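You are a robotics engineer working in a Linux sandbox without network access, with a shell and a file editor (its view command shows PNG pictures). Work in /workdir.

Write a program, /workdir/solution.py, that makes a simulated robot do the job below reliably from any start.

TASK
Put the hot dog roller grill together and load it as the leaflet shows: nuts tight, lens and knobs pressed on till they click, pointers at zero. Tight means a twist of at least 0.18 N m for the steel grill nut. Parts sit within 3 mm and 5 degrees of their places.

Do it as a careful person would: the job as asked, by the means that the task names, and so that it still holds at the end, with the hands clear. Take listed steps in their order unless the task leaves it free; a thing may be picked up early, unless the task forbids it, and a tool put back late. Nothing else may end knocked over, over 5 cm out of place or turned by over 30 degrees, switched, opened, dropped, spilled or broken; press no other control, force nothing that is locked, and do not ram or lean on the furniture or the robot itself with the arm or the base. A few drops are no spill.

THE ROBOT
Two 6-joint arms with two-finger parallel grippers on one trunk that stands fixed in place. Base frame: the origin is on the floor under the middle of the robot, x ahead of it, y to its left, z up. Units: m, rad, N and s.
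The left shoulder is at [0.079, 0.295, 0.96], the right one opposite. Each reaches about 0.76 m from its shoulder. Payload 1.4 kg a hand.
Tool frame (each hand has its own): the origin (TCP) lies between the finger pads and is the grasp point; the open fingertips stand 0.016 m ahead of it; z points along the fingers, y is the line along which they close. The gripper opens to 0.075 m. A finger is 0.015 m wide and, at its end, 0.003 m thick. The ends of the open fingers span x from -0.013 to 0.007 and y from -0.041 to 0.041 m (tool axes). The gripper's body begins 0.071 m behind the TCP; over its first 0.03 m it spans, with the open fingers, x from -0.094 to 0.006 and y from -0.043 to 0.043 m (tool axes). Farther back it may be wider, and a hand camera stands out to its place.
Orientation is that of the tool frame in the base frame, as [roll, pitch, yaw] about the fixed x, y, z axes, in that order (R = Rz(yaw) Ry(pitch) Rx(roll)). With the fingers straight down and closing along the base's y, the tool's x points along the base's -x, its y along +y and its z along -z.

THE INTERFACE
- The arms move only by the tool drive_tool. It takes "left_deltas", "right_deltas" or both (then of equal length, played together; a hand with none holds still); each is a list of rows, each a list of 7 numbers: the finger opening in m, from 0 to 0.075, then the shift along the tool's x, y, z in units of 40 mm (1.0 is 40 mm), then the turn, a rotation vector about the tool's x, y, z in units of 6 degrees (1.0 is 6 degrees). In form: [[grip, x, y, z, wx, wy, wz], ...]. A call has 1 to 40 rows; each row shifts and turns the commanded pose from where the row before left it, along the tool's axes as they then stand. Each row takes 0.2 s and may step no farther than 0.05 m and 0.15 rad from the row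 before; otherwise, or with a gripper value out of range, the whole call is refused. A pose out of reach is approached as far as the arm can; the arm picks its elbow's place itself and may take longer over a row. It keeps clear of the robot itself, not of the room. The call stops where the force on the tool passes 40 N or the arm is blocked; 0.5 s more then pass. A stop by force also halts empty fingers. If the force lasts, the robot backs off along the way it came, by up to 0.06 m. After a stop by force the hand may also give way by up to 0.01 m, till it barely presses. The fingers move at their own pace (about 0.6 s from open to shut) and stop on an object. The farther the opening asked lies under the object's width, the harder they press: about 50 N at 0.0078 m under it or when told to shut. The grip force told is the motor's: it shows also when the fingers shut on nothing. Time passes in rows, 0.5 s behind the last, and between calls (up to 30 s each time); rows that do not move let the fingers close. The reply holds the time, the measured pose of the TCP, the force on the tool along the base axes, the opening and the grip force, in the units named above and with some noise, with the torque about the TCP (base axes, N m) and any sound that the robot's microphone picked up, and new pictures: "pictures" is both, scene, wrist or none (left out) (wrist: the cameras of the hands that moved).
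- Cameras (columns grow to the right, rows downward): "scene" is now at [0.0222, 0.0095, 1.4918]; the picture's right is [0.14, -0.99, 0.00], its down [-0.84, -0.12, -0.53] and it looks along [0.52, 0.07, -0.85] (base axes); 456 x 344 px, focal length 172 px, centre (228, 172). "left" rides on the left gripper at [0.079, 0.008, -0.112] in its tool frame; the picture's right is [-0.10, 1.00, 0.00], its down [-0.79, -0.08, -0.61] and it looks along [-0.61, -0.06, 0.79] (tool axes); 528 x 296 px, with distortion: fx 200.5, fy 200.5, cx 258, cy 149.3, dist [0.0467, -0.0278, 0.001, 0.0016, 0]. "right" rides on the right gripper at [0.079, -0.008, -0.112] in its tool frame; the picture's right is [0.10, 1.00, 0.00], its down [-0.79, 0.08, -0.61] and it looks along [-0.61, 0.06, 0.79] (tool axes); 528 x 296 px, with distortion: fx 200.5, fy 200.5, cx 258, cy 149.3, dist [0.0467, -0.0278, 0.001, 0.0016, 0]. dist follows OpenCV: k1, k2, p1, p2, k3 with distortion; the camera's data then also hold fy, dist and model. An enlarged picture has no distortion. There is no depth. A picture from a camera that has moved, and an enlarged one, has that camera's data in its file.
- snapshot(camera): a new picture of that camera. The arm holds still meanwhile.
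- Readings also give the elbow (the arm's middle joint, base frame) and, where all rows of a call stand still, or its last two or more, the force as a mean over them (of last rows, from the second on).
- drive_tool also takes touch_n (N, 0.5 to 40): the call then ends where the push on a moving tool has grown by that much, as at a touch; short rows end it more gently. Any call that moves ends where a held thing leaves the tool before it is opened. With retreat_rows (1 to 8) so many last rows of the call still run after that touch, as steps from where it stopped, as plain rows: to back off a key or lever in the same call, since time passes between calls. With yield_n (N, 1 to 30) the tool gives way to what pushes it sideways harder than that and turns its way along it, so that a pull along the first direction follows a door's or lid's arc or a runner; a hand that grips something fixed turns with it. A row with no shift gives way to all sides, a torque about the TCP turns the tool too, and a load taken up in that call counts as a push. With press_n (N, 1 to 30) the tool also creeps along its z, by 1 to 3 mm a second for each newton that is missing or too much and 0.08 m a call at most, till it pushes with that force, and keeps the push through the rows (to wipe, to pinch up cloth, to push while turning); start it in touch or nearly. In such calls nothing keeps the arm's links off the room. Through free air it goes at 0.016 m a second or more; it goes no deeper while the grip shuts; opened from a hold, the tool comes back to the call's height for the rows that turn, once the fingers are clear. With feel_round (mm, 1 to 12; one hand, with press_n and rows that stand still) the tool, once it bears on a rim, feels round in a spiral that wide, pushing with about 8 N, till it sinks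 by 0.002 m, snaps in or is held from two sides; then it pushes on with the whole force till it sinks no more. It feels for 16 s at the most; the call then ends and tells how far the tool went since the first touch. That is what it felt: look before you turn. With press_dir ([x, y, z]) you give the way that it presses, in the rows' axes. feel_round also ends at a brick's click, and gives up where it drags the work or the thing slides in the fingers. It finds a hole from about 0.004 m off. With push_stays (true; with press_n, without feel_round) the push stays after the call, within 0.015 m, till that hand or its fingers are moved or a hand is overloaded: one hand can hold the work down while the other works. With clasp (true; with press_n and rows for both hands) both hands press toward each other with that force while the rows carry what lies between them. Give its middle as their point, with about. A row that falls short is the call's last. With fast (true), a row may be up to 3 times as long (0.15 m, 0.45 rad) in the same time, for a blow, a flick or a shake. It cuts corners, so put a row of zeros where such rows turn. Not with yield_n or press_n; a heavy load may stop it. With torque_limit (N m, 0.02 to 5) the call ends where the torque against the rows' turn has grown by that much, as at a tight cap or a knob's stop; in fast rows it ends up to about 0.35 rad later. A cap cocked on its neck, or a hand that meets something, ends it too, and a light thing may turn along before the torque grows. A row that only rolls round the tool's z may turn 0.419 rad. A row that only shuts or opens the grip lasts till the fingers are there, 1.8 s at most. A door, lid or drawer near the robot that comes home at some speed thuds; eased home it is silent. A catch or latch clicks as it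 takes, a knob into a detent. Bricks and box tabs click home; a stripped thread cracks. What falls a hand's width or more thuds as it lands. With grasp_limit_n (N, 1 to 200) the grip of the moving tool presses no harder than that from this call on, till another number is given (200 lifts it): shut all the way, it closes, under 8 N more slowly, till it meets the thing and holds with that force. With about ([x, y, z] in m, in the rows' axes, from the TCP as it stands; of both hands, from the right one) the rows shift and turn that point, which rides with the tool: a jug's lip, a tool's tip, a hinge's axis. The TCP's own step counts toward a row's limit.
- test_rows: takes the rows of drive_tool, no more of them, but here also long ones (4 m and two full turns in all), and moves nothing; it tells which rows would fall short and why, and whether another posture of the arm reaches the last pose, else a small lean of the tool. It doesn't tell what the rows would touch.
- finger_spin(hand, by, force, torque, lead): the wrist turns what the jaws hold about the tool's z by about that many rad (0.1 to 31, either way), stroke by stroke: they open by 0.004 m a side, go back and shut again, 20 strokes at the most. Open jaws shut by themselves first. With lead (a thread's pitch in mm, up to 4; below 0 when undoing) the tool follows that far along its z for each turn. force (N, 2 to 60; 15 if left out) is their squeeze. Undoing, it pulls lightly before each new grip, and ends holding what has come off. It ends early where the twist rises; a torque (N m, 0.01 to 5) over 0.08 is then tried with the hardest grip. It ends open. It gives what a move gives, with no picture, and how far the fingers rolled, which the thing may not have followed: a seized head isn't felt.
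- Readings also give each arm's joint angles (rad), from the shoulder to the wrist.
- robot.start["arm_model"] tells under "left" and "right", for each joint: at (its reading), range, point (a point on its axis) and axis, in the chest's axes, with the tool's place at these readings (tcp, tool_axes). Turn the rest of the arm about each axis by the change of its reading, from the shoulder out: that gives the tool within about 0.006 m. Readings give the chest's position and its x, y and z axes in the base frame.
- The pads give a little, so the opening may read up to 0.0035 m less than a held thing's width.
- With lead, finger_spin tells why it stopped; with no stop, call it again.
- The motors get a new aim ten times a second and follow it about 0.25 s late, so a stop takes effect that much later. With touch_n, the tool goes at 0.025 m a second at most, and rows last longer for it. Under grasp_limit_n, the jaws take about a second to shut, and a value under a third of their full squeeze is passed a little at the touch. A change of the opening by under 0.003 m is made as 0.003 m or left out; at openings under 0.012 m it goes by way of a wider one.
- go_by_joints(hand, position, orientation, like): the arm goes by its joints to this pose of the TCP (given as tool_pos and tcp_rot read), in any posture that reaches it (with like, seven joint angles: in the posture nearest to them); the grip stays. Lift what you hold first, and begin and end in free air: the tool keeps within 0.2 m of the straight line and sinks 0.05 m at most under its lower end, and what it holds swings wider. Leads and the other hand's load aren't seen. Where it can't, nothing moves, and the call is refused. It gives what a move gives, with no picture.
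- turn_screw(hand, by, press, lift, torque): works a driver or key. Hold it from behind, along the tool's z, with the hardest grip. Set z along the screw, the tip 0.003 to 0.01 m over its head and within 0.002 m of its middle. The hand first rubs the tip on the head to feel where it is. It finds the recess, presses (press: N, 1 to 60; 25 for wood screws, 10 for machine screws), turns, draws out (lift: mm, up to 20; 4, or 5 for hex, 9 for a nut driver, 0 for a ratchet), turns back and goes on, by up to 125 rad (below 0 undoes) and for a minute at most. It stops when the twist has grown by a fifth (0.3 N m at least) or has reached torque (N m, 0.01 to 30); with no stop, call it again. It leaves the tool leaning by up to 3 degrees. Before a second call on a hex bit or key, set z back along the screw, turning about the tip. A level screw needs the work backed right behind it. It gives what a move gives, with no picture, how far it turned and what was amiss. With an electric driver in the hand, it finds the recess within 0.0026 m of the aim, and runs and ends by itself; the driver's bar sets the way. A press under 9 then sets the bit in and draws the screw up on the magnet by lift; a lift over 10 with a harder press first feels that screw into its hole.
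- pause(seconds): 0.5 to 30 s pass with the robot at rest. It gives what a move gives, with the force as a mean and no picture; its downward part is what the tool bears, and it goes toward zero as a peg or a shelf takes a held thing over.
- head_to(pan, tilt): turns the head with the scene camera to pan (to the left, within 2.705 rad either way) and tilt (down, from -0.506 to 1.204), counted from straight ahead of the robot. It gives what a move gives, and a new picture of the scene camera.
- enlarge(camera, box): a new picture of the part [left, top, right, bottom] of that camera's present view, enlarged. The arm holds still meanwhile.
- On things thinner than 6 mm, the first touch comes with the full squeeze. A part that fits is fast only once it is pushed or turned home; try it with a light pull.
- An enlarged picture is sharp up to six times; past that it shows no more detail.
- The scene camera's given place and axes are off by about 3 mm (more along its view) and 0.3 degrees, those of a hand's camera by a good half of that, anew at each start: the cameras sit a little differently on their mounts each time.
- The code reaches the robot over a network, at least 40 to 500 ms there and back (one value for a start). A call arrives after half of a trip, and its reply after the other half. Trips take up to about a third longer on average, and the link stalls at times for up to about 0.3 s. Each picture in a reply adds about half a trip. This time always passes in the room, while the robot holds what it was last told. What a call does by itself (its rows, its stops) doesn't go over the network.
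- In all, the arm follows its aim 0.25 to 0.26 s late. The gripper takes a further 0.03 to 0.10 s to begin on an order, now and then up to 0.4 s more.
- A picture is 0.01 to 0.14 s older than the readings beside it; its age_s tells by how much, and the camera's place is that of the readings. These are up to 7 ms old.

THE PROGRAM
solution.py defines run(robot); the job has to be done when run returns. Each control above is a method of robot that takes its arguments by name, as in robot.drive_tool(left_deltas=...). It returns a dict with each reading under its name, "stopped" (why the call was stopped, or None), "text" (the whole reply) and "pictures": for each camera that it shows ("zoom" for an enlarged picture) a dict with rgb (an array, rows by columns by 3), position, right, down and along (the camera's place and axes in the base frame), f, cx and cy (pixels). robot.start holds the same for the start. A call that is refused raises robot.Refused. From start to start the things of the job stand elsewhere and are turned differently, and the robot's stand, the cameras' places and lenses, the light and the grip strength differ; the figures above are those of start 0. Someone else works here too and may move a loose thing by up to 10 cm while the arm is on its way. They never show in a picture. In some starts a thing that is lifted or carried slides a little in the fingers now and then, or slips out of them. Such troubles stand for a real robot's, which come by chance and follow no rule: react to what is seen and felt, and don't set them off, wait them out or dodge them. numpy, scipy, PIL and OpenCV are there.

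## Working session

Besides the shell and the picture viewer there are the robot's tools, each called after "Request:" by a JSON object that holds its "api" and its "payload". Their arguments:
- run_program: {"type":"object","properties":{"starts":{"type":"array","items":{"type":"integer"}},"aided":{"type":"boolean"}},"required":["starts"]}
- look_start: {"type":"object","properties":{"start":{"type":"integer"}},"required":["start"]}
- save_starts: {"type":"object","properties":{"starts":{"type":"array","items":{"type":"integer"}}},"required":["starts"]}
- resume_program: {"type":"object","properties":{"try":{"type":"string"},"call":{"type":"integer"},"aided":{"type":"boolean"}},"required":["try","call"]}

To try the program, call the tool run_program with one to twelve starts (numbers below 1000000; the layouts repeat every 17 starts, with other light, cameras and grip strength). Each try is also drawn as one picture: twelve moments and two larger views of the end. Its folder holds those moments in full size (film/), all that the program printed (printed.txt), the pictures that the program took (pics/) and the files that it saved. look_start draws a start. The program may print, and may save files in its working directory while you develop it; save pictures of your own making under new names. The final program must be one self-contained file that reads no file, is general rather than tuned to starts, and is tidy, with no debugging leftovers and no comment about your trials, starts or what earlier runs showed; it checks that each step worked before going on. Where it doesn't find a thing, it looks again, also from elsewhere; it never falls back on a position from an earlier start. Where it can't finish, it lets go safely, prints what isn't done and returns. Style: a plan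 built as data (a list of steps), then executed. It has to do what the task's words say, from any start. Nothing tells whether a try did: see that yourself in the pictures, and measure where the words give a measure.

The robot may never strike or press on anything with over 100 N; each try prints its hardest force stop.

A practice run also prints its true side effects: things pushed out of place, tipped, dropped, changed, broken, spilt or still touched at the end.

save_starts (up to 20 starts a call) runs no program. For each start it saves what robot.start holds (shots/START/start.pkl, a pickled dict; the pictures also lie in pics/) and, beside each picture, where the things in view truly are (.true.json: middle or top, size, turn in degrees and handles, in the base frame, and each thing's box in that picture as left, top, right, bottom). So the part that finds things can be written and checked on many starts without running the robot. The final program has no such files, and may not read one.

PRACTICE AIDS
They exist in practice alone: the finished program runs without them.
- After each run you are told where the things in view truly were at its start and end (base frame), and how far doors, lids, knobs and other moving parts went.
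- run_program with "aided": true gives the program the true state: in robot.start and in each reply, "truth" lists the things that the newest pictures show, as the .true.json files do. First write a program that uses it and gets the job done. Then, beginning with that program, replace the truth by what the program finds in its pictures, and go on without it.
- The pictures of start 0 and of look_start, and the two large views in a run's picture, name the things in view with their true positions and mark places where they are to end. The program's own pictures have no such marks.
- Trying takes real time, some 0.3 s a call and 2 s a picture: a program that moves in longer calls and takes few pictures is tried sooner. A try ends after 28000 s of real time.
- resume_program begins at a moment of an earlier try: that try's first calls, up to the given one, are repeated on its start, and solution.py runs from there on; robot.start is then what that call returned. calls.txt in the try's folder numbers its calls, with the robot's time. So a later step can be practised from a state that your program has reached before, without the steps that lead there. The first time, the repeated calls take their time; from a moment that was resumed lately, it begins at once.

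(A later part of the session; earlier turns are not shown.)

```bash
cd /workdir && ls && wc -l src/*.py && cat src/a_geom.py src/b_shape.py src/c_kit.py
```

```text
armerr.pkl
armerr.py
armfit.py
armfit2.py
armfit3.py
ba0.py
dev.py
exp
fitgrill.py
fitparts.py
gp.pkl
lib.py
lib_old.py
mklib.sh
models0.py
models1.py
mont.py
pics
runs
shots
solution.py
src
start0
t1.py
t2.py
v
  106 src/a_geom.py
  117 src/b_shape.py
  154 src/c_kit.py
  193 src/d_vision.py
   63 src/e_kinematics.py
  168 src/f_arm.py
   64 src/g_head.py
   43 src/kin0.py
  908 total
"""Assemble the hot dog roller grill and load it.

The head camera finds the grill and its parts by fitting edge models to enlarged pictures. The hand
cameras correct the arms' own readings against the same models, and guide each grasp and each fit.
The job is the list of steps that make_plan returns; run works through it.
"""
import itertools
from dataclasses import dataclass, field

import cv2
import numpy as np
from scipy.spatial import ConvexHull
from scipy.spatial.transform import Rotation

MM = 0.001
DEG = np.pi / 180
EX, EY, EZ = np.eye(3)
SIGNS = (1, -1)


# ---------------------------------------------------------------- poses (4 x 4 matrices, or stacks of them)

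def skew(v):
    return np.array([[0, -v[2], v[1]], [v[2], 0, -v[0]], [-v[1], v[0], 0]], float)


def pose(R=np.eye(3), p=(0, 0, 0)):
    R, p = np.asarray(R, float), np.asarray(p, float)
    T = np.zeros(np.broadcast_shapes(R.shape[:-2], p.shape[:-1]) + (4, 4))
    T[..., :3, :3], T[..., :3, 3], T[..., 3, 3] = R, p, 1
    return T


def turn(axis, angle):
    K, a = skew(axis), np.asarray(angle, float)[..., None, None]
    return pose(np.eye(3) + np.sin(a) * K + (1 - np.cos(a)) * (K @ K))


def at(x=0.0, y=0.0, z=0.0):
    return pose(p=np.stack(np.broadcast_arrays(x, y, z), axis=-1))


def inv(T):
    R = np.swapaxes(T[..., :3, :3], -1, -2)
    return pose(R, -(R @ T[..., :3, 3:])[..., 0])


def apply(T, points):
    origin = T[:3, 3] if T.ndim == 2 else T[..., None, :3, 3]
    return np.asarray(points, float) @ np.swapaxes(T[..., :3, :3], -1, -2) + origin


def shifted(T, d):
    return pose(T[..., :3, :3], T[..., :3, 3] + d)


def nudged(T, d):
    """T shifted by d[:3] and turned by d[3:] about its own origin, along the outer axes."""
    d = np.array(d, float)
    return pose(Rotation.from_rotvec(d[..., 3:]).as_matrix() @ T[..., :3, :3], T[..., :3, 3] + d[..., :3])


def offset(A, B):
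    """The nudge that takes pose A to pose B."""
    R = B[..., :3, :3] @ np.swapaxes(A[..., :3, :3], -1, -2)
    return np.concatenate([B[..., :3, 3] - A[..., :3, 3], Rotation.from_matrix(R).as_rotvec()], axis=-1)


def norm(v):
    return np.linalg.norm(v, axis=-1)


def unit(v):
    return np.asarray(v, float) / np.maximum(norm(v), 1e-12)[..., None]


def across(axis):
    """Two unit vectors at right angles to an axis and to each other."""
    u = unit(np.cross(axis, EX if abs(axis[0]) < 0.9 * norm(axis) else EY))
    return u, np.cross(unit(axis), u)


def heading(T):
    return np.arctan2(T[..., 1, 0], T[..., 0, 0])


def level(T, z):
    """The upright pose at height z with the place and heading of T."""
    return at(T[..., 0, 3], T[..., 1, 3], z) @ turn(EZ, heading(T))


def wrapped(angle, period=2 * np.pi):
    return (angle + period / 2) % period - period / 2


def spread(shift_mm, turn_deg, axes=np.eye(4)):
    """Covariance of a pose from its standard deviations, which hold along the given axes."""
    A = np.kron(np.eye(2), axes[:3, :3]) * np.r_[np.ones(3) * shift_mm * MM, np.ones(3) * turn_deg * DEG]
    return A @ A.T


def grid(*ranges):
    """All combinations of the ranges' values, as one flat array per range."""
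    return [a.ravel() for a in np.meshgrid(*[np.asarray(r, float) for r in ranges], indexing="ij")]


# ---------------------------------------------------------------- shapes

class Shape:
    """A rigid thing: convex solids, and the edges that pictures show of it. Built in mm."""

    PITCH = 0.7

    def __init__(self):
        self.solids, self.corners, self.rods, self.balls = [], [], [], []
        self.points, self.steps = np.zeros((0, 3)), np.zeros((0, 3))

    def solid(self, corners):
        corners = np.asarray(corners, float) * MM
        planes = ConvexHull(corners).equations
        self.solids.append(planes[np.unique(planes.round(5), axis=0, return_index=True)[1]])
        self.corners.append(corners)
        return self

    def _edge(self, points, steps):
        self.points = np.r_[self.points, points * MM]
        self.steps = np.r_[self.steps, np.broadcast_to(steps, points.shape) * MM]
        return self

    def line(self, *path):
        for a, b in zip(np.array(path[:-1], float), np.array(path[1:], float)):
            n = int(norm(b - a) / self.PITCH) + 1
            self._edge(a + np.outer(np.arange(n) + 0.5, b - a) / n, (b - a) / n)
        return self

    def ring(self, centre, radius, axis=EZ):
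        u, v = across(axis)
        n = int(2 * np.pi * radius / self.PITCH * 2) + 1
        t = np.arange(n)[:, None] * 2 * np.pi / n
        return self._edge(np.array(centre) + radius * (np.cos(t) * u + np.sin(t) * v),
                          (np.cos(t) * v - np.sin(t) * u) * 2 * np.pi * radius / n)

    def prism(self, outline, along, edges=True):
        a = np.asarray(outline, float)
        b = a + along
        if edges:
            self.line(*a, a[0]).line(*b, b[0])
            for p, q in zip(a, b):
                self.line(p, q)
        return self.solid(np.r_[a, b])

    def box(self, x, y, z, edges=True):
        outline = [(x[i], y[j], z[0]) for i, j in ((0, 0), (1, 0), (1, 1), (0, 1))]
        return self.prism(outline, (0, 0, z[1] - z[0]), edges)

    def outline(self, a, b, radius):
        """The two outlines of a cylinder, which depend on the point of view."""
        self.rods.append((np.array(a, float) * MM, np.array(b, float) * MM, radius * MM))
        return self

    def drum(self, a, b, radius, end_radius=None):
        u, v = across(np.subtract(b, a))
        t = np.linspace(0, 2 * np.pi, 16 if radius > 6 else 8, endpoint=False)[:, None]
        circle = np.cos(t) * u + np.sin(t) * v
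        return self.solid(np.r_[radius * circle + a, (end_radius or radius) * circle + b])

    def rod(self, a, b, radius):
        return self.outline(a, b, radius).drum(a, b, radius)

    def ball(self, centre, radius, side):
        """The outline of the half of a ball that lies toward side."""
        self.balls.append((np.array(centre, float) * MM, radius * MM, np.array(side, float)))
        return self

    def add(self, other, T):
        for planes, corners in zip(other.solids, other.corners):
            normals = planes[:, :3] @ T[:3, :3].T
            self.solids.append(np.c_[normals, planes[:, 3] - normals @ T[:3, 3]])
            self.corners.append(apply(T, corners))
        self.rods += [(apply(T, a), apply(T, b), radius) for a, b, radius in other.rods]
        self.balls += [(apply(T, centre), radius, T[:3, :3] @ side) for centre, radius, side in other.balls]
        return self._edge(apply(T, other.points) / MM, other.steps @ T[:3, :3].T / MM)

    def edges(self, eye):
        """Points on all edges and outlines as seen from eye, and the steps between them."""
        points, steps = [self.points], [self.steps]
        for a, b, radius in self.rods:
            axis = unit(b - a)
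            out = eye - a - (eye - a) @ axis * axis
            k = min(radius / norm(out), 1.0)
            n = int(norm(b - a) / MM / self.PITCH) + 1
            for sign in (1, -1):
                rim = radius * (k * unit(out) + sign * np.sqrt(1 - k * k) * np.cross(axis, unit(out)))
                points.append(a + rim + np.outer(np.arange(n) + 0.5, b - a) / n)
                steps.append(np.tile((b - a) / n, (n, 1)))
        for centre, radius, side in self.balls:
            k = min(radius / norm(eye - centre), 1.0)
            u, v = across(eye - centre)
            t = np.linspace(0, 2 * np.pi, 96, endpoint=False)[:, None]
            r = radius * np.sqrt(1 - k * k)
            rim = radius * k * unit(eye - centre) + r * (np.cos(t) * u + np.sin(t) * v)
            points.append(centre + rim)
            steps.append((np.cos(t) * v - np.sin(t) * u) * r * 2 * np.pi / 96 * (rim @ side > 0)[:, None])
        return np.concatenate(points), np.concatenate(steps)

    def hides(self, eye, points, margin):
        """Which points the solids, grown by margin, hide from the eye."""
        hidden = np.zeros(len(points), bool)
        rays = points - eye
        for planes in self.solids:
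            room = margin - planes[:, :3] @ eye - planes[:, 3]
            rate = rays @ planes[:, :3].T
            t = room / np.where(np.abs(rate) < 1e-12, 1e-12, rate)
            enter = np.where(rate < 0, t, 0).max(axis=1, initial=0)
            leave = np.where(rate >= 0, t, 1).min(axis=1, initial=1)
            hidden |= enter < leave
        return hidden

    def gap(self, points):
        """A lower bound for the distance of each point from the solids; below 0 inside."""
        return np.min([(points @ p[:, :3].T + p[:, 3]).max(axis=1) for p in self.solids], axis=0)


# ---------------------------------------------------------------- the kit (mm; x away from the user, y to the left)

BED_X, DECK_Z, WALL_Z, AXLE_Z = 26.5, 45, 85, 76
SLOT_XS = BED_X + 30 * np.arange(-2, 3)
STUD_Y, STUD_Z, PIN_X = 112, 111, 55
SHAFT_X, SHAFT_Y, SHAFT_Z, LAMP_Z = -87.5, 55, 57, 54
BRACKET_X, BRACKET_Z = -59.5, 75
COVER_HEIGHT = 12


def grill_shape():
    s = Shape()
    r = 4
    x, y, heights = 107.5 - r, 132 - r, (6 + r, DECK_Z - r)
    s.solid([(i * (x + a * r), j * (y + b * r), z + k * c * r)
             for i in SIGNS for j in SIGNS for z, k in zip(heights, (-1, 1))
             for a, b, c in ((1, 0, 0), (0, 1, 0), (0, 0, 1), (.7, .7, 0), (.7, 0, .7), (0, .7, .7))])
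    for i, z in itertools.product(SIGNS, heights):
        s.outline((i * x, -y, z), (i * x, y, z), r).outline((-x, i * y, z), (x, i * y, z), r)
    for i, j in itertools.product(SIGNS, SIGNS):
        s.outline((i * x, j * y, heights[0]), (i * x, j * y, heights[1]), r)
    lamp = (SHAFT_X, 0, DECK_Z), (SHAFT_X, 0, LAMP_Z)
    s.rod(*lamp, 5).ring(lamp[0], 5).ring(lamp[1], 5)
    for j in SIGNS:
        a, b = BED_X + j * 67, BED_X + j * 71
        s.box((a, b), (-85, 85), (DECK_Z, 50), False)
        s.line((a, -85, 50), (b, -85, 50), (b, 85, 50), (a, 85, 50), (a, -85, 50))
        a, b = BED_X - 76, BED_X + 76
        s.box((a, b), (j * 104.1, j * 132), (DECK_Z, WALL_Z - 0.3))
        s.box((a, b), (j * 90, j * 104.1), (DECK_Z, 72), False)
        s.line((a, j * 90, 72), (a, j * 90, DECK_Z), (b, j * 90, DECK_Z), (b, j * 90, 72))
        for k in range(-3, 3):
            p, q = max(BED_X + 30 * k + 4.6, a), min(BED_X + 30 * k + 25.4, b)
            tooth = [(p, 72), (p, 80), (p + 3, WALL_Z), (q - 3, WALL_Z), (q, 80), (q, 72)]
            face = [(u, j * 90, w) for u, w in tooth]
            s.prism(face, (0, j * 14, 0), False).line(*face, *[(q + 9.2, j * 90, 72)] * (k < 2))
            for u, w in tooth[2:4]:
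                s.line((u, j * 90, w), (u, j * 104, w))
        for u, top in ((BED_X, STUD_Z), (BED_X - PIN_X, 95), (BED_X + PIN_X, 95)):
            s.rod((u, j * STUD_Y, WALL_Z), (u, j * STUD_Y, top - 1), 3).ring((u, j * STUD_Y, top), 2)
        foot, neck, top = ((SHAFT_X, j * SHAFT_Y, z) for z in (DECK_Z, SHAFT_Z - 1, SHAFT_Z))
        s.rod(foot, neck, 4).ring(neck, 4).ring(top, 3)
        s.box((BRACKET_X - 6.7, BRACKET_X + 6.7), (j * 80.2, j * 95.8), (DECK_Z, BRACKET_Z - 0.2))
        s.line(*[(BRACKET_X + u, j * v, BRACKET_Z - 0.2) for u, v in ((-2.7, 80), (-2.7, 91), (2.7, 91), (2.7, 80))])
    return s


def pan_shape():
    s = Shape().box((-85, 85), (-64, 64), (0, 2), False)
    for j in SIGNS:
        s.box((-84, 84), (j * 63.5, j * 65), (1, 16), False).box((j * 84.5, j * 86), (-63, 63), (1, 16), False)
        for inward, z in ((0, 0.7), (0, 16), (1.5, 2.2)):
            s.line((-81, j * (65 - inward), z), (81, j * (65 - inward), z))
            s.line((j * (86 - inward), -60, z), (j * (86 - inward), 60, z))
    return s


def roller_shape():
    s = Shape().rod((-87.3, 0, 0), (87.3, 0, 0), 10.9)
    for j in SIGNS:
        s.rod((j * 88.3, 0, 0), (j * 102, 0, 0), 3.95)
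        for x, radius in ((87.3, 10.9), (88.3, 9.9), (102, 3.95), (103, 2.95)):
            s.ring((j * x, 0, 0), radius, EX)
    return s


def cover_shape():
    s = Shape().box((-76, 76), (-20, 20), (0, COVER_HEIGHT))
    for x in (-PIN_X, 0, PIN_X):
        s.ring((x, 0, COVER_HEIGHT), 3.5)
    return s


def nut_shape():
    s = Shape().outline((0, 0, 6.2), (0, 0, 16.8), 14.6).drum((0, 0, 6.2), (0, 0, 18), 14.3, 14)
    s.rod((0, 0, 0), (0, 0, 6.2), 8.3)
    for z, radius in ((0, 8.3), (6.2, 14.6), (18, 14), (18, 3.25)):
        s.ring((0, 0, z), radius)
    return s


def lens_shape():
    s = Shape().rod((0, 0, 0), (0, 0, 9), 10).ring((0, 0, 0), 10).ring((0, 0, 9), 10).ball((0, 0, 8.5), 10, EZ)
    return s.drum((0, 0, 9), (0, 0, 14), 9.5, 8).drum((0, 0, 14), (0, 0, 18), 8, 3)


def knob_shape():
    s = Shape().rod((0, 0, 0.7), (0, 0, 10.5), 14.6).rod((0, 0, 10.5), (0, 0, 19.7), 14.15)
    s.drum((0, 0, 19.7), (0, 0, 21.7), 14.15, 12.2)
    for z, radius in ((0.7, 14.6), (19.7, 14.15), (21.7, 12.2)):
        s.ring((0, 0, z), radius)
    return s.line(*[(x, y, 22.1) for x, y in ((2, 1.4), (12.1, 1.4), (12.1, -1.4), (2, -1.4), (2, 1.4))])


def guard_shape():
    return Shape().box((-90, 90), (-2, 2), (0, 66)).box((-90, 90), (-2.9, 2.9), (66, 76))


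def wiener_shape():
    s = Shape().rod((-65, 0, 0), (65, 0, 0), 9.9)
    for j in SIGNS:
        s.ball((j * 65, 0, 0), 9.9, j * EX).drum((j * 65, 0, 0), (j * 73, 0, 0), 9.5, 5)
    return s


def leaflet_shape():
    """The leaflet on its stand and the wall behind it, in the grill's frame."""
    s = Shape().prism([(122, -215, 0), (122, -215, 82), (247, -215, 355), (290, -215, 355), (290, -215, 0)],
                      (0, 430, 0), False)
    return s.box((280, 330), (-900, 900), (0, 600), False)


# ---------------------------------------------------------------- the hand (mm, in the tool frame)

TIP_Z = 16
FINGER_CUTS = [(TIP_Z, -6.5, 3.0), (5, -15, 4.6), (-5, -23, 6.2), (-20, -37, 11), (-40, -58, 19), (-56, -94, 23),
               (-72, -94, 25)]  # height, back edge, thickness


def hand_shape(opening):
    s, half = Shape(), opening / MM / 2
    for j, piece in itertools.product(SIGNS, zip(FINGER_CUTS, FINGER_CUTS[1:])):
        s.solid([(x, j * (half + y), z) for z, back, thick in piece for x in (back, 7) for y in (0, thick)])
    return s.box((-94, 7), (-43, 43), (-88, -68), False).drum((-43.7, 0, -88), (-43.7, 0, -200), 30)


def finger_outlines(opening):
    """The outlines of the fingers as the hand's camera sees them."""
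    s, half = Shape(), opening / MM / 2
    outer = [(7, 17.3, -35), (7, 10.85, -20), (7, 5.9, -5), (7, 4.5, 5), (7, 2.5, TIP_Z)]
    inner = [(7, 0, TIP_Z), (-4.6, 0, TIP_Z), (-11.8, 0, 8), (-18.4, 0, 0), (-24.6, 0, -10), (-35.1, 0, -25)]
    for j in SIGNS:
        s.line(*[(x, j * (half + y), z) for x, y, z in outer + inner])
    return s


def finger_points(opening):
    """Points all over the lower part of the fingers."""
    heights, backs, thicks = np.array(FINGER_CUTS[::-1], float).T
    z, u, v, j = grid((16, 13, 10, 7, 3, -1, -6, -12, -19, -27, -36), np.linspace(0, 1, 5), (0, 1), SIGNS)
    x = 7 + u * (np.interp(z, heights, backs) - 7)
    return np.c_[x, j * (opening / MM / 2 + v * np.interp(z, heights, thicks)), z] * MM


def body_points(opening):
    """Points on the rest of the hand: the roots of the fingers, the body, the camera and the wrist."""
    root = opening / MM / 2 + 22
    parts = [grid(np.linspace(-70, 7, 6), np.linspace(-root, root, 5), [-48]),
             grid(np.linspace(-94, 7, 7), np.linspace(-1, 1, 7) * max(45, root), (-66, -100)),
             grid((20, 40, 60), (-15, 15), [-105]), grid((70, 94), (-22, 0, 22), (-99, -128)),
             grid((-78, -44, -10), (-34, 0, 34), (-130, -165, -200))]
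    return np.concatenate([np.c_[tuple(p)] for p in parts]) * MM
```

```bash
cd /workdir && cat src/d_vision.py src/e_kinematics.py
```

```text
# ---------------------------------------------------------------- fitting shapes to pictures

def camera_pose(picture):
    axes = np.array([picture["right"], picture["down"], picture["along"]], float).T
    return pose(Rotation.from_matrix(axes).as_matrix(), picture["position"])


class View:
    """One picture without distortion, and the pose of its camera in the frame of the work."""

    def __init__(self, picture, camera=None):
        self.camera = camera_pose(picture) if camera is None else camera
        self.f = picture["f"]
        self.centre = np.array([picture["cx"], picture["cy"]]) - 0.5
        self.rgb = np.ascontiguousarray(picture["rgb"][..., :3])
        if picture.get("dist") is not None:
            K = np.array([[self.f, 0, self.centre[0]], [0, self.f, self.centre[1]], [0, 0, 1]])
            size = self.rgb.shape[1::-1]
            maps = cv2.initUndistortRectifyMap(K, np.array(picture["dist"], float), None, K, size, cv2.CV_32FC1)
            self.rgb = cv2.remap(self.rgb, *maps, cv2.INTER_LINEAR, borderMode=cv2.BORDER_REPLICATE)
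        self.size = np.array(self.rgb.shape[1::-1])
        mix = np.array([[0.33, 0.5, 0.17], [0.6, -0.6, 0], [0.35, 0.35, -0.7]], np.float32)
        tone = 255 * (self.rgb.astype(np.float32) / 255) ** 0.8
        self.image = cv2.GaussianBlur(tone @ mix.T, (0, 0), 0.8)
        self.maps = {}

    def project(self, points):
        c = apply(inv(self.camera), points)
        return c[..., :2] / np.maximum(c[..., 2:], 1e-3) * self.f + self.centre

    def rays(self, pixels):
        d = (np.asarray(pixels, float) - self.centre) / self.f
        return np.concatenate([d, np.ones_like(d[..., :1])], axis=-1) @ self.camera[:3, :3].T

    def at_height(self, pixels, z):
        d = self.rays(pixels)
        return self.camera[:3, 3] + d * ((z - self.camera[2, 3]) / d[..., 2:])

    def holds(self, pixels, margin=3):
        return np.all((pixels >= margin) & (pixels <= self.size - 1 - margin), axis=-1)

    def sample(self, image, pixels):
        flat = pixels.reshape(len(pixels), -1, 2).astype(np.float32)
        out = cv2.remap(image, flat[..., 0], flat[..., 1], cv2.INTER_LINEAR, borderMode=cv2.BORDER_REPLICATE)
        return out.reshape(pixels.shape[:-1] + image.shape[2:])

    def edge_maps(self, reach):
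        """For each of 12 directions, how clear an edge across it lies near each pixel (0 to 1)."""
        if None not in self.maps:
            gx, gy = (cv2.Sobel(self.image, cv2.CV_32F, i, 1 - i) / 8 for i in (1, 0))
            xx, xy, yy = (cv2.GaussianBlur((a * b).sum(axis=2), (0, 0), 1.0)
                          for a, b in ((gx, gx), (gx, gy), (gy, gy)))
            strength = np.sqrt(np.hypot(xx - yy, 2 * xy))
            angle = 0.5 * np.arctan2(2 * xy, xx - yy)
            crest = strength / (cv2.dilate(strength, np.ones((5, 5), np.uint8)) + 0.3)
            clear = crest ** 2 * strength ** 2 / (strength ** 2 + 6.0)
            self.maps[None] = [clear * np.cos(angle - k * np.pi / 12) ** 16 for k in range(12)]
        if reach not in self.maps:
            disc = cv2.getStructuringElement(cv2.MORPH_ELLIPSE, (2 * reach + 1,) * 2)
            self.maps[reach] = np.array([cv2.GaussianBlur(cv2.dilate(m, disc), (0, 0), 0.5 + 0.6 * reach)
                                         for m in self.maps[None]])
        return self.maps[reach]

    def normals(self, points, steps):
        pixels = self.project(points)
        along = self.project(points + steps) - pixels
        return pixels, unit(along[..., ::-1] * (1, -1)), norm(along)

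    def visible(self, shape, T, screens=(), spacing=5.0):
        """Evenly spaced edge points of the shape at T that this picture shows, in the shape's frame."""
        eye = apply(inv(T), self.camera[:3, 3])
        points, steps = shape.edges(eye)
        pixels, _, length = self.normals(apply(T, points), steps @ T[:3, :3].T)
        ahead = apply(inv(self.camera) @ T, points)[:, 2] > 0.02
        run = np.cumsum(length * (self.holds(pixels) & ahead)) // spacing
        keep = np.flatnonzero(np.diff(run, prepend=0) > 0)
        keep = keep[~shape.hides(eye, points[keep], -0.15 * MM)]
        for other, place, margin in screens:
            keep = keep[~other.hides(apply(inv(place), self.camera[:3, 3]), apply(inv(place) @ T, points[keep]), margin)]
        return points[keep], steps[keep], keep

    def nearest_edges(self, pixels, normals, reach):
        """Along each normal: how far off the likeliest edge lies, and how clear it is (0 to 1)."""
        n = int(np.ceil(reach)) + 2
        s = np.arange(-n, n + 1.0)
        tangents = normals[:, ::-1] * (1, -1)
        grid = (pixels[:, None, None] + s[:, None, None] * normals[:, None, None]
                + np.array([-1.5, 0, 1.5])[:, None] * tangents[:, None, None])
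        patch = self.sample(self.image, grid)
        profile = patch.mean(axis=2)
        slope = norm(profile[:, 2:] - profile[:, :-2]) / 2
        askew = norm(patch[:, 2:-2, 2] - patch[:, 2:-2, 0]) / 3
        before, here, after = slope[:, :-2], slope[:, 1:-1], slope[:, 2:]
        clear = here ** 2 / (here ** 2 + 6.0) * (here >= before) * (here > after) * (askew < 0.6 * here)
        place = s[2:-2] + 0.5 * (after - before) / np.maximum(2 * here - before - after, 1e-6) * (clear > 0)
        best = np.argmax(clear * here ** 0.3 * np.exp(-2 * (place / reach) ** 2), axis=1)
        rows = np.arange(len(pixels))
        return place[rows, best], clear[rows, best] * self.holds(pixels)


class Fit:
    """A pose found in pictures, its covariance, and the share of its edges that the pictures bear out."""

    def __init__(self, T, covariance, share, count):
        self.T, self.covariance, self.share, self.count = T, covariance, share, count


def rate_poses(shape, poses, views, screens=(), reach=2, spacing=8.0, like=None):
    """How well the edges of the shape meet the pictures' edges at each of many like poses."""
    total, count = np.zeros(len(poses)), 0
    for view in views:
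        points, steps, _ = view.visible(shape, poses[len(poses) // 2] if like is None else like, screens, spacing)
        if not len(points):
            continue
        maps = view.edge_maps(reach)
        for i in range(0, len(poses), 2000):
            turns = poses[i:i + 2000, :3, :3].transpose(0, 2, 1)
            pixels, normals, _ = view.normals(points @ turns + poses[i:i + 2000, None, :3, 3], steps @ turns)
            k = np.rint(np.arctan2(normals[..., 1], normals[..., 0]) * 12 / np.pi).astype(int) % 12
            u, v = np.clip(np.rint(pixels), 0, view.size - 1).astype(int).transpose(2, 0, 1)
            total[i:i + 2000] += np.where(view.holds(pixels), maps[k, v, u], 0.2).sum(axis=1)
        count += len(points)
    return total / max(count, 1)


def refine(shape, T, views, prior, covariance, screens=(), reaches=(8, 6, 4, 3, 2.5, 2, 2), spacing=5.0):
    """Pull the shape's edges onto the pictures' edges, from T on, held near the prior pose."""
    weight_of_prior = np.linalg.inv(covariance)
    for i, reach in enumerate(reaches):
        if i % 3 == 0:
            seen = [view.visible(shape, T, screens, spacing)[:2] for view in views]
        rows, errors, clears = [np.zeros((0, 6))], [np.zeros(0)], [np.zeros(0)]
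        for view, (points, steps) in zip(views, seen):
            if len(points):
                world = apply(T, points)
                pixels, normals, _ = view.normals(world, steps @ T[:3, :3].T)
                error, clear = view.nearest_edges(pixels, normals, reach)
                rows.append(pixel_rates(view, world, pixels, normals, T[:3, 3]))
                errors.append(error)
                clears.append(clear)
        J, error, clear = np.concatenate(rows), np.concatenate(errors), np.concatenate(clears)
        away, d = offset(prior, T), np.zeros(6)
        for _ in range(4):
            left = error - J @ d
            w = clear / (1 + (left / (0.35 * reach)) ** 2) ** 2 / (0.6 * reach) ** 2
            information = J.T @ (J * w[:, None]) + weight_of_prior
            d = np.linalg.solve(information, J.T @ (w * error) - weight_of_prior @ away)
        T = nudged(T, d)
    share = np.mean(clear * np.exp(-(left / 1.2) ** 2)) if len(error) else 0.0
    return Fit(T, np.linalg.inv(information), share, len(error))


def pixel_rates(view, points, pixels, normals, centre):
    """How each pixel moves along its normal as the points are nudged about centre."""
    R = view.camera[:3, :3]
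    depth = (points - view.camera[:3, 3]) @ R[:, 2]
    pull = np.c_[normals * view.f, -((pixels - view.centre) * normals).sum(axis=1)] / depth[:, None] @ R.T
    return np.c_[pull, np.cross(points - centre, pull)]


def locate(shape, prior, covariance, views, screens=(), enough=0.72, samples=2000):
    """Search the poses that the covariance allows around the prior, and refine the best of them."""
    first = refine(shape, prior, views, prior, covariance, screens)
    if first.share >= enough or not first.count:
        return first
    random = np.random.default_rng(0)
    values, vectors = np.linalg.eigh(covariance)
    root = vectors * np.sqrt(np.maximum(values, 0))
    kept = np.zeros((1, 6))
    for scale, reach in ((1.0, 6), (0.4, 3), (0.15, 2)):
        z = np.r_[kept, kept[random.integers(len(kept), size=samples)] + scale * random.normal(size=(samples, 6))]
        poses = nudged(prior, z @ root.T)
        score = rate_poses(shape, poses, views, screens, reach, 14.0, prior) - 0.003 * (z ** 2).sum(axis=1)
        best = np.argsort(-score)[:20]
        kept = z[best]
    fits = [refine(shape, T, views, prior, covariance, screens) for T in poses[best[:3]]]
    return max([first, *fits], key=lambda fit: fit.share)


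def zoom_box(wide, points, most):
    """The part of a wide view, of its own proportions, that shows the points; at most so many times enlarged."""
    points = points[apply(inv(wide.camera), points)[:, 2] > 0.02]
    pixels = np.clip(wide.project(points), 0, wide.size) if len(points) else np.array([(0, 0), wide.size])
    low, high = pixels.min(axis=0), pixels.max(axis=0)
    size = wide.size * np.clip(((high - low) / wide.size).max(), 1 / most, 0.9)
    corner = np.clip((low + high - size) / 2, 0, wide.size - size)
    return [int(c) for c in (*corner, *(corner + size))]


def around(point, radius):
    return point + radius * np.r_[np.eye(3), -np.eye(3)]


# ---------------------------------------------------------------- kinematics of the arms

SIDES = {"left": 1, "right": -1}
SHOULDER = np.array([0.06, 0.3, 0.96])
HUB, UPPER_ARM, FOREARM, WRIST, PALM, ASIDE, ELBOW_ZERO = 0.02, 0.264, 0.2523, 0.074, 0.1664, 0.0437, 0.2404
JOINT_MIN = np.array([-1.5, -1.535, 0.035, -1.535, 0.035, -2.059])
JOINT_MAX = np.array([1.9, 2.059, 3.054, 1.535, 3.106, 2.059])
JOINT_STIFFNESS = np.array([80, 80, 80, 10, 10, 10.0])
PARKED = np.array([-1.0, -0.3, 2.0, 1.4, 1.57, 0])
FINGERS_DOWN = turn(EY, np.pi)


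def shoulder(side):
    return SHOULDER * (1, SIDES[side], 1)


def links(side, q):
    """The poses of the elbow, the wrist and the tool."""
    s, q = SIDES[side], np.moveaxis(np.asarray(q, float), -1, 0)
    elbow = at(*shoulder(side)) @ turn(EZ, -s * q[0]) @ at(x=HUB) @ turn(EY, q[1]) @ at(z=UPPER_ARM)
    wrist = elbow @ turn(EY, q[2] - ELBOW_ZERO) @ at(z=FOREARM) @ turn(EY, q[3] + ELBOW_ZERO)
    tool = wrist @ at(z=WRIST) @ turn(EX, s * (np.pi / 2 - q[4])) @ turn(EZ, -s * q[5]) @ at(ASIDE, 0, PALM)
    return elbow, wrist, tool


def forward(side, q):
    return links(side, q)[2]


def inverse(side, T):
    """The joint angles for a pose of the tool, and how far (m) it lies inside the arm's range."""
    s, R = SIDES[side], T[..., :3, :3]
    w = T[..., :3, 3] - R @ (ASIDE, 0, PALM) - shoulder(side)
    swing = np.arctan2(w[..., 1], w[..., 0])
    local = turn(EZ, -swing) @ pose(R)
    pitch = np.arctan2(local[..., 0, 2], local[..., 2, 2]) % (2 * np.pi)
    lean = -np.arcsin(np.clip(local[..., 1, 2], -1, 1))
    roll = heading(turn(EX, -lean) @ turn(EY, -pitch) @ local)
    out, up = norm(w[..., :2]) - HUB - WRIST * np.sin(pitch), w[..., 2] - WRIST * np.cos(pitch)
    span = np.hypot(out, up)
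    bend = np.arccos(np.clip((span ** 2 - UPPER_ARM ** 2 - FOREARM ** 2) / (2 * UPPER_ARM * FOREARM), -1, 1))
    upper = np.arctan2(out, up) - np.arctan2(FOREARM * np.sin(bend), UPPER_ARM + FOREARM * np.cos(bend))
    q = np.stack([-s * swing, upper, bend + ELBOW_ZERO, pitch - upper - bend - ELBOW_ZERO, np.pi / 2 - s * lean,
                  -s * roll], axis=-1)
    to_limits = np.minimum(q - JOINT_MIN, JOINT_MAX - q).min(axis=-1)
    return q, np.minimum(UPPER_ARM + FOREARM - span, 0.1 * to_limits)


def jacobian(side, q):
    return offset(forward(side, q), forward(side, q + 1e-6 * np.eye(6))).T / 1e-6


def pinch(point, yaw, tilt, depth):
    """Poses of the tool with its fingers level on both sides of a point and their lowest corner depth below it.

    The fingers point down and, by tilt, toward yaw; the camera is on the other side. In mm and degrees.
    """
    tilt = np.asarray(tilt) * DEG
    reach = TIP_Z - (depth - 7 * np.abs(np.sin(tilt))) / np.cos(tilt)
    return (at(*[np.asarray(c) * MM for c in point]) @ turn(EZ, np.asarray(yaw) * DEG) @ FINGERS_DOWN
            @ turn(EY, -tilt) @ at(z=-reach * MM))
```

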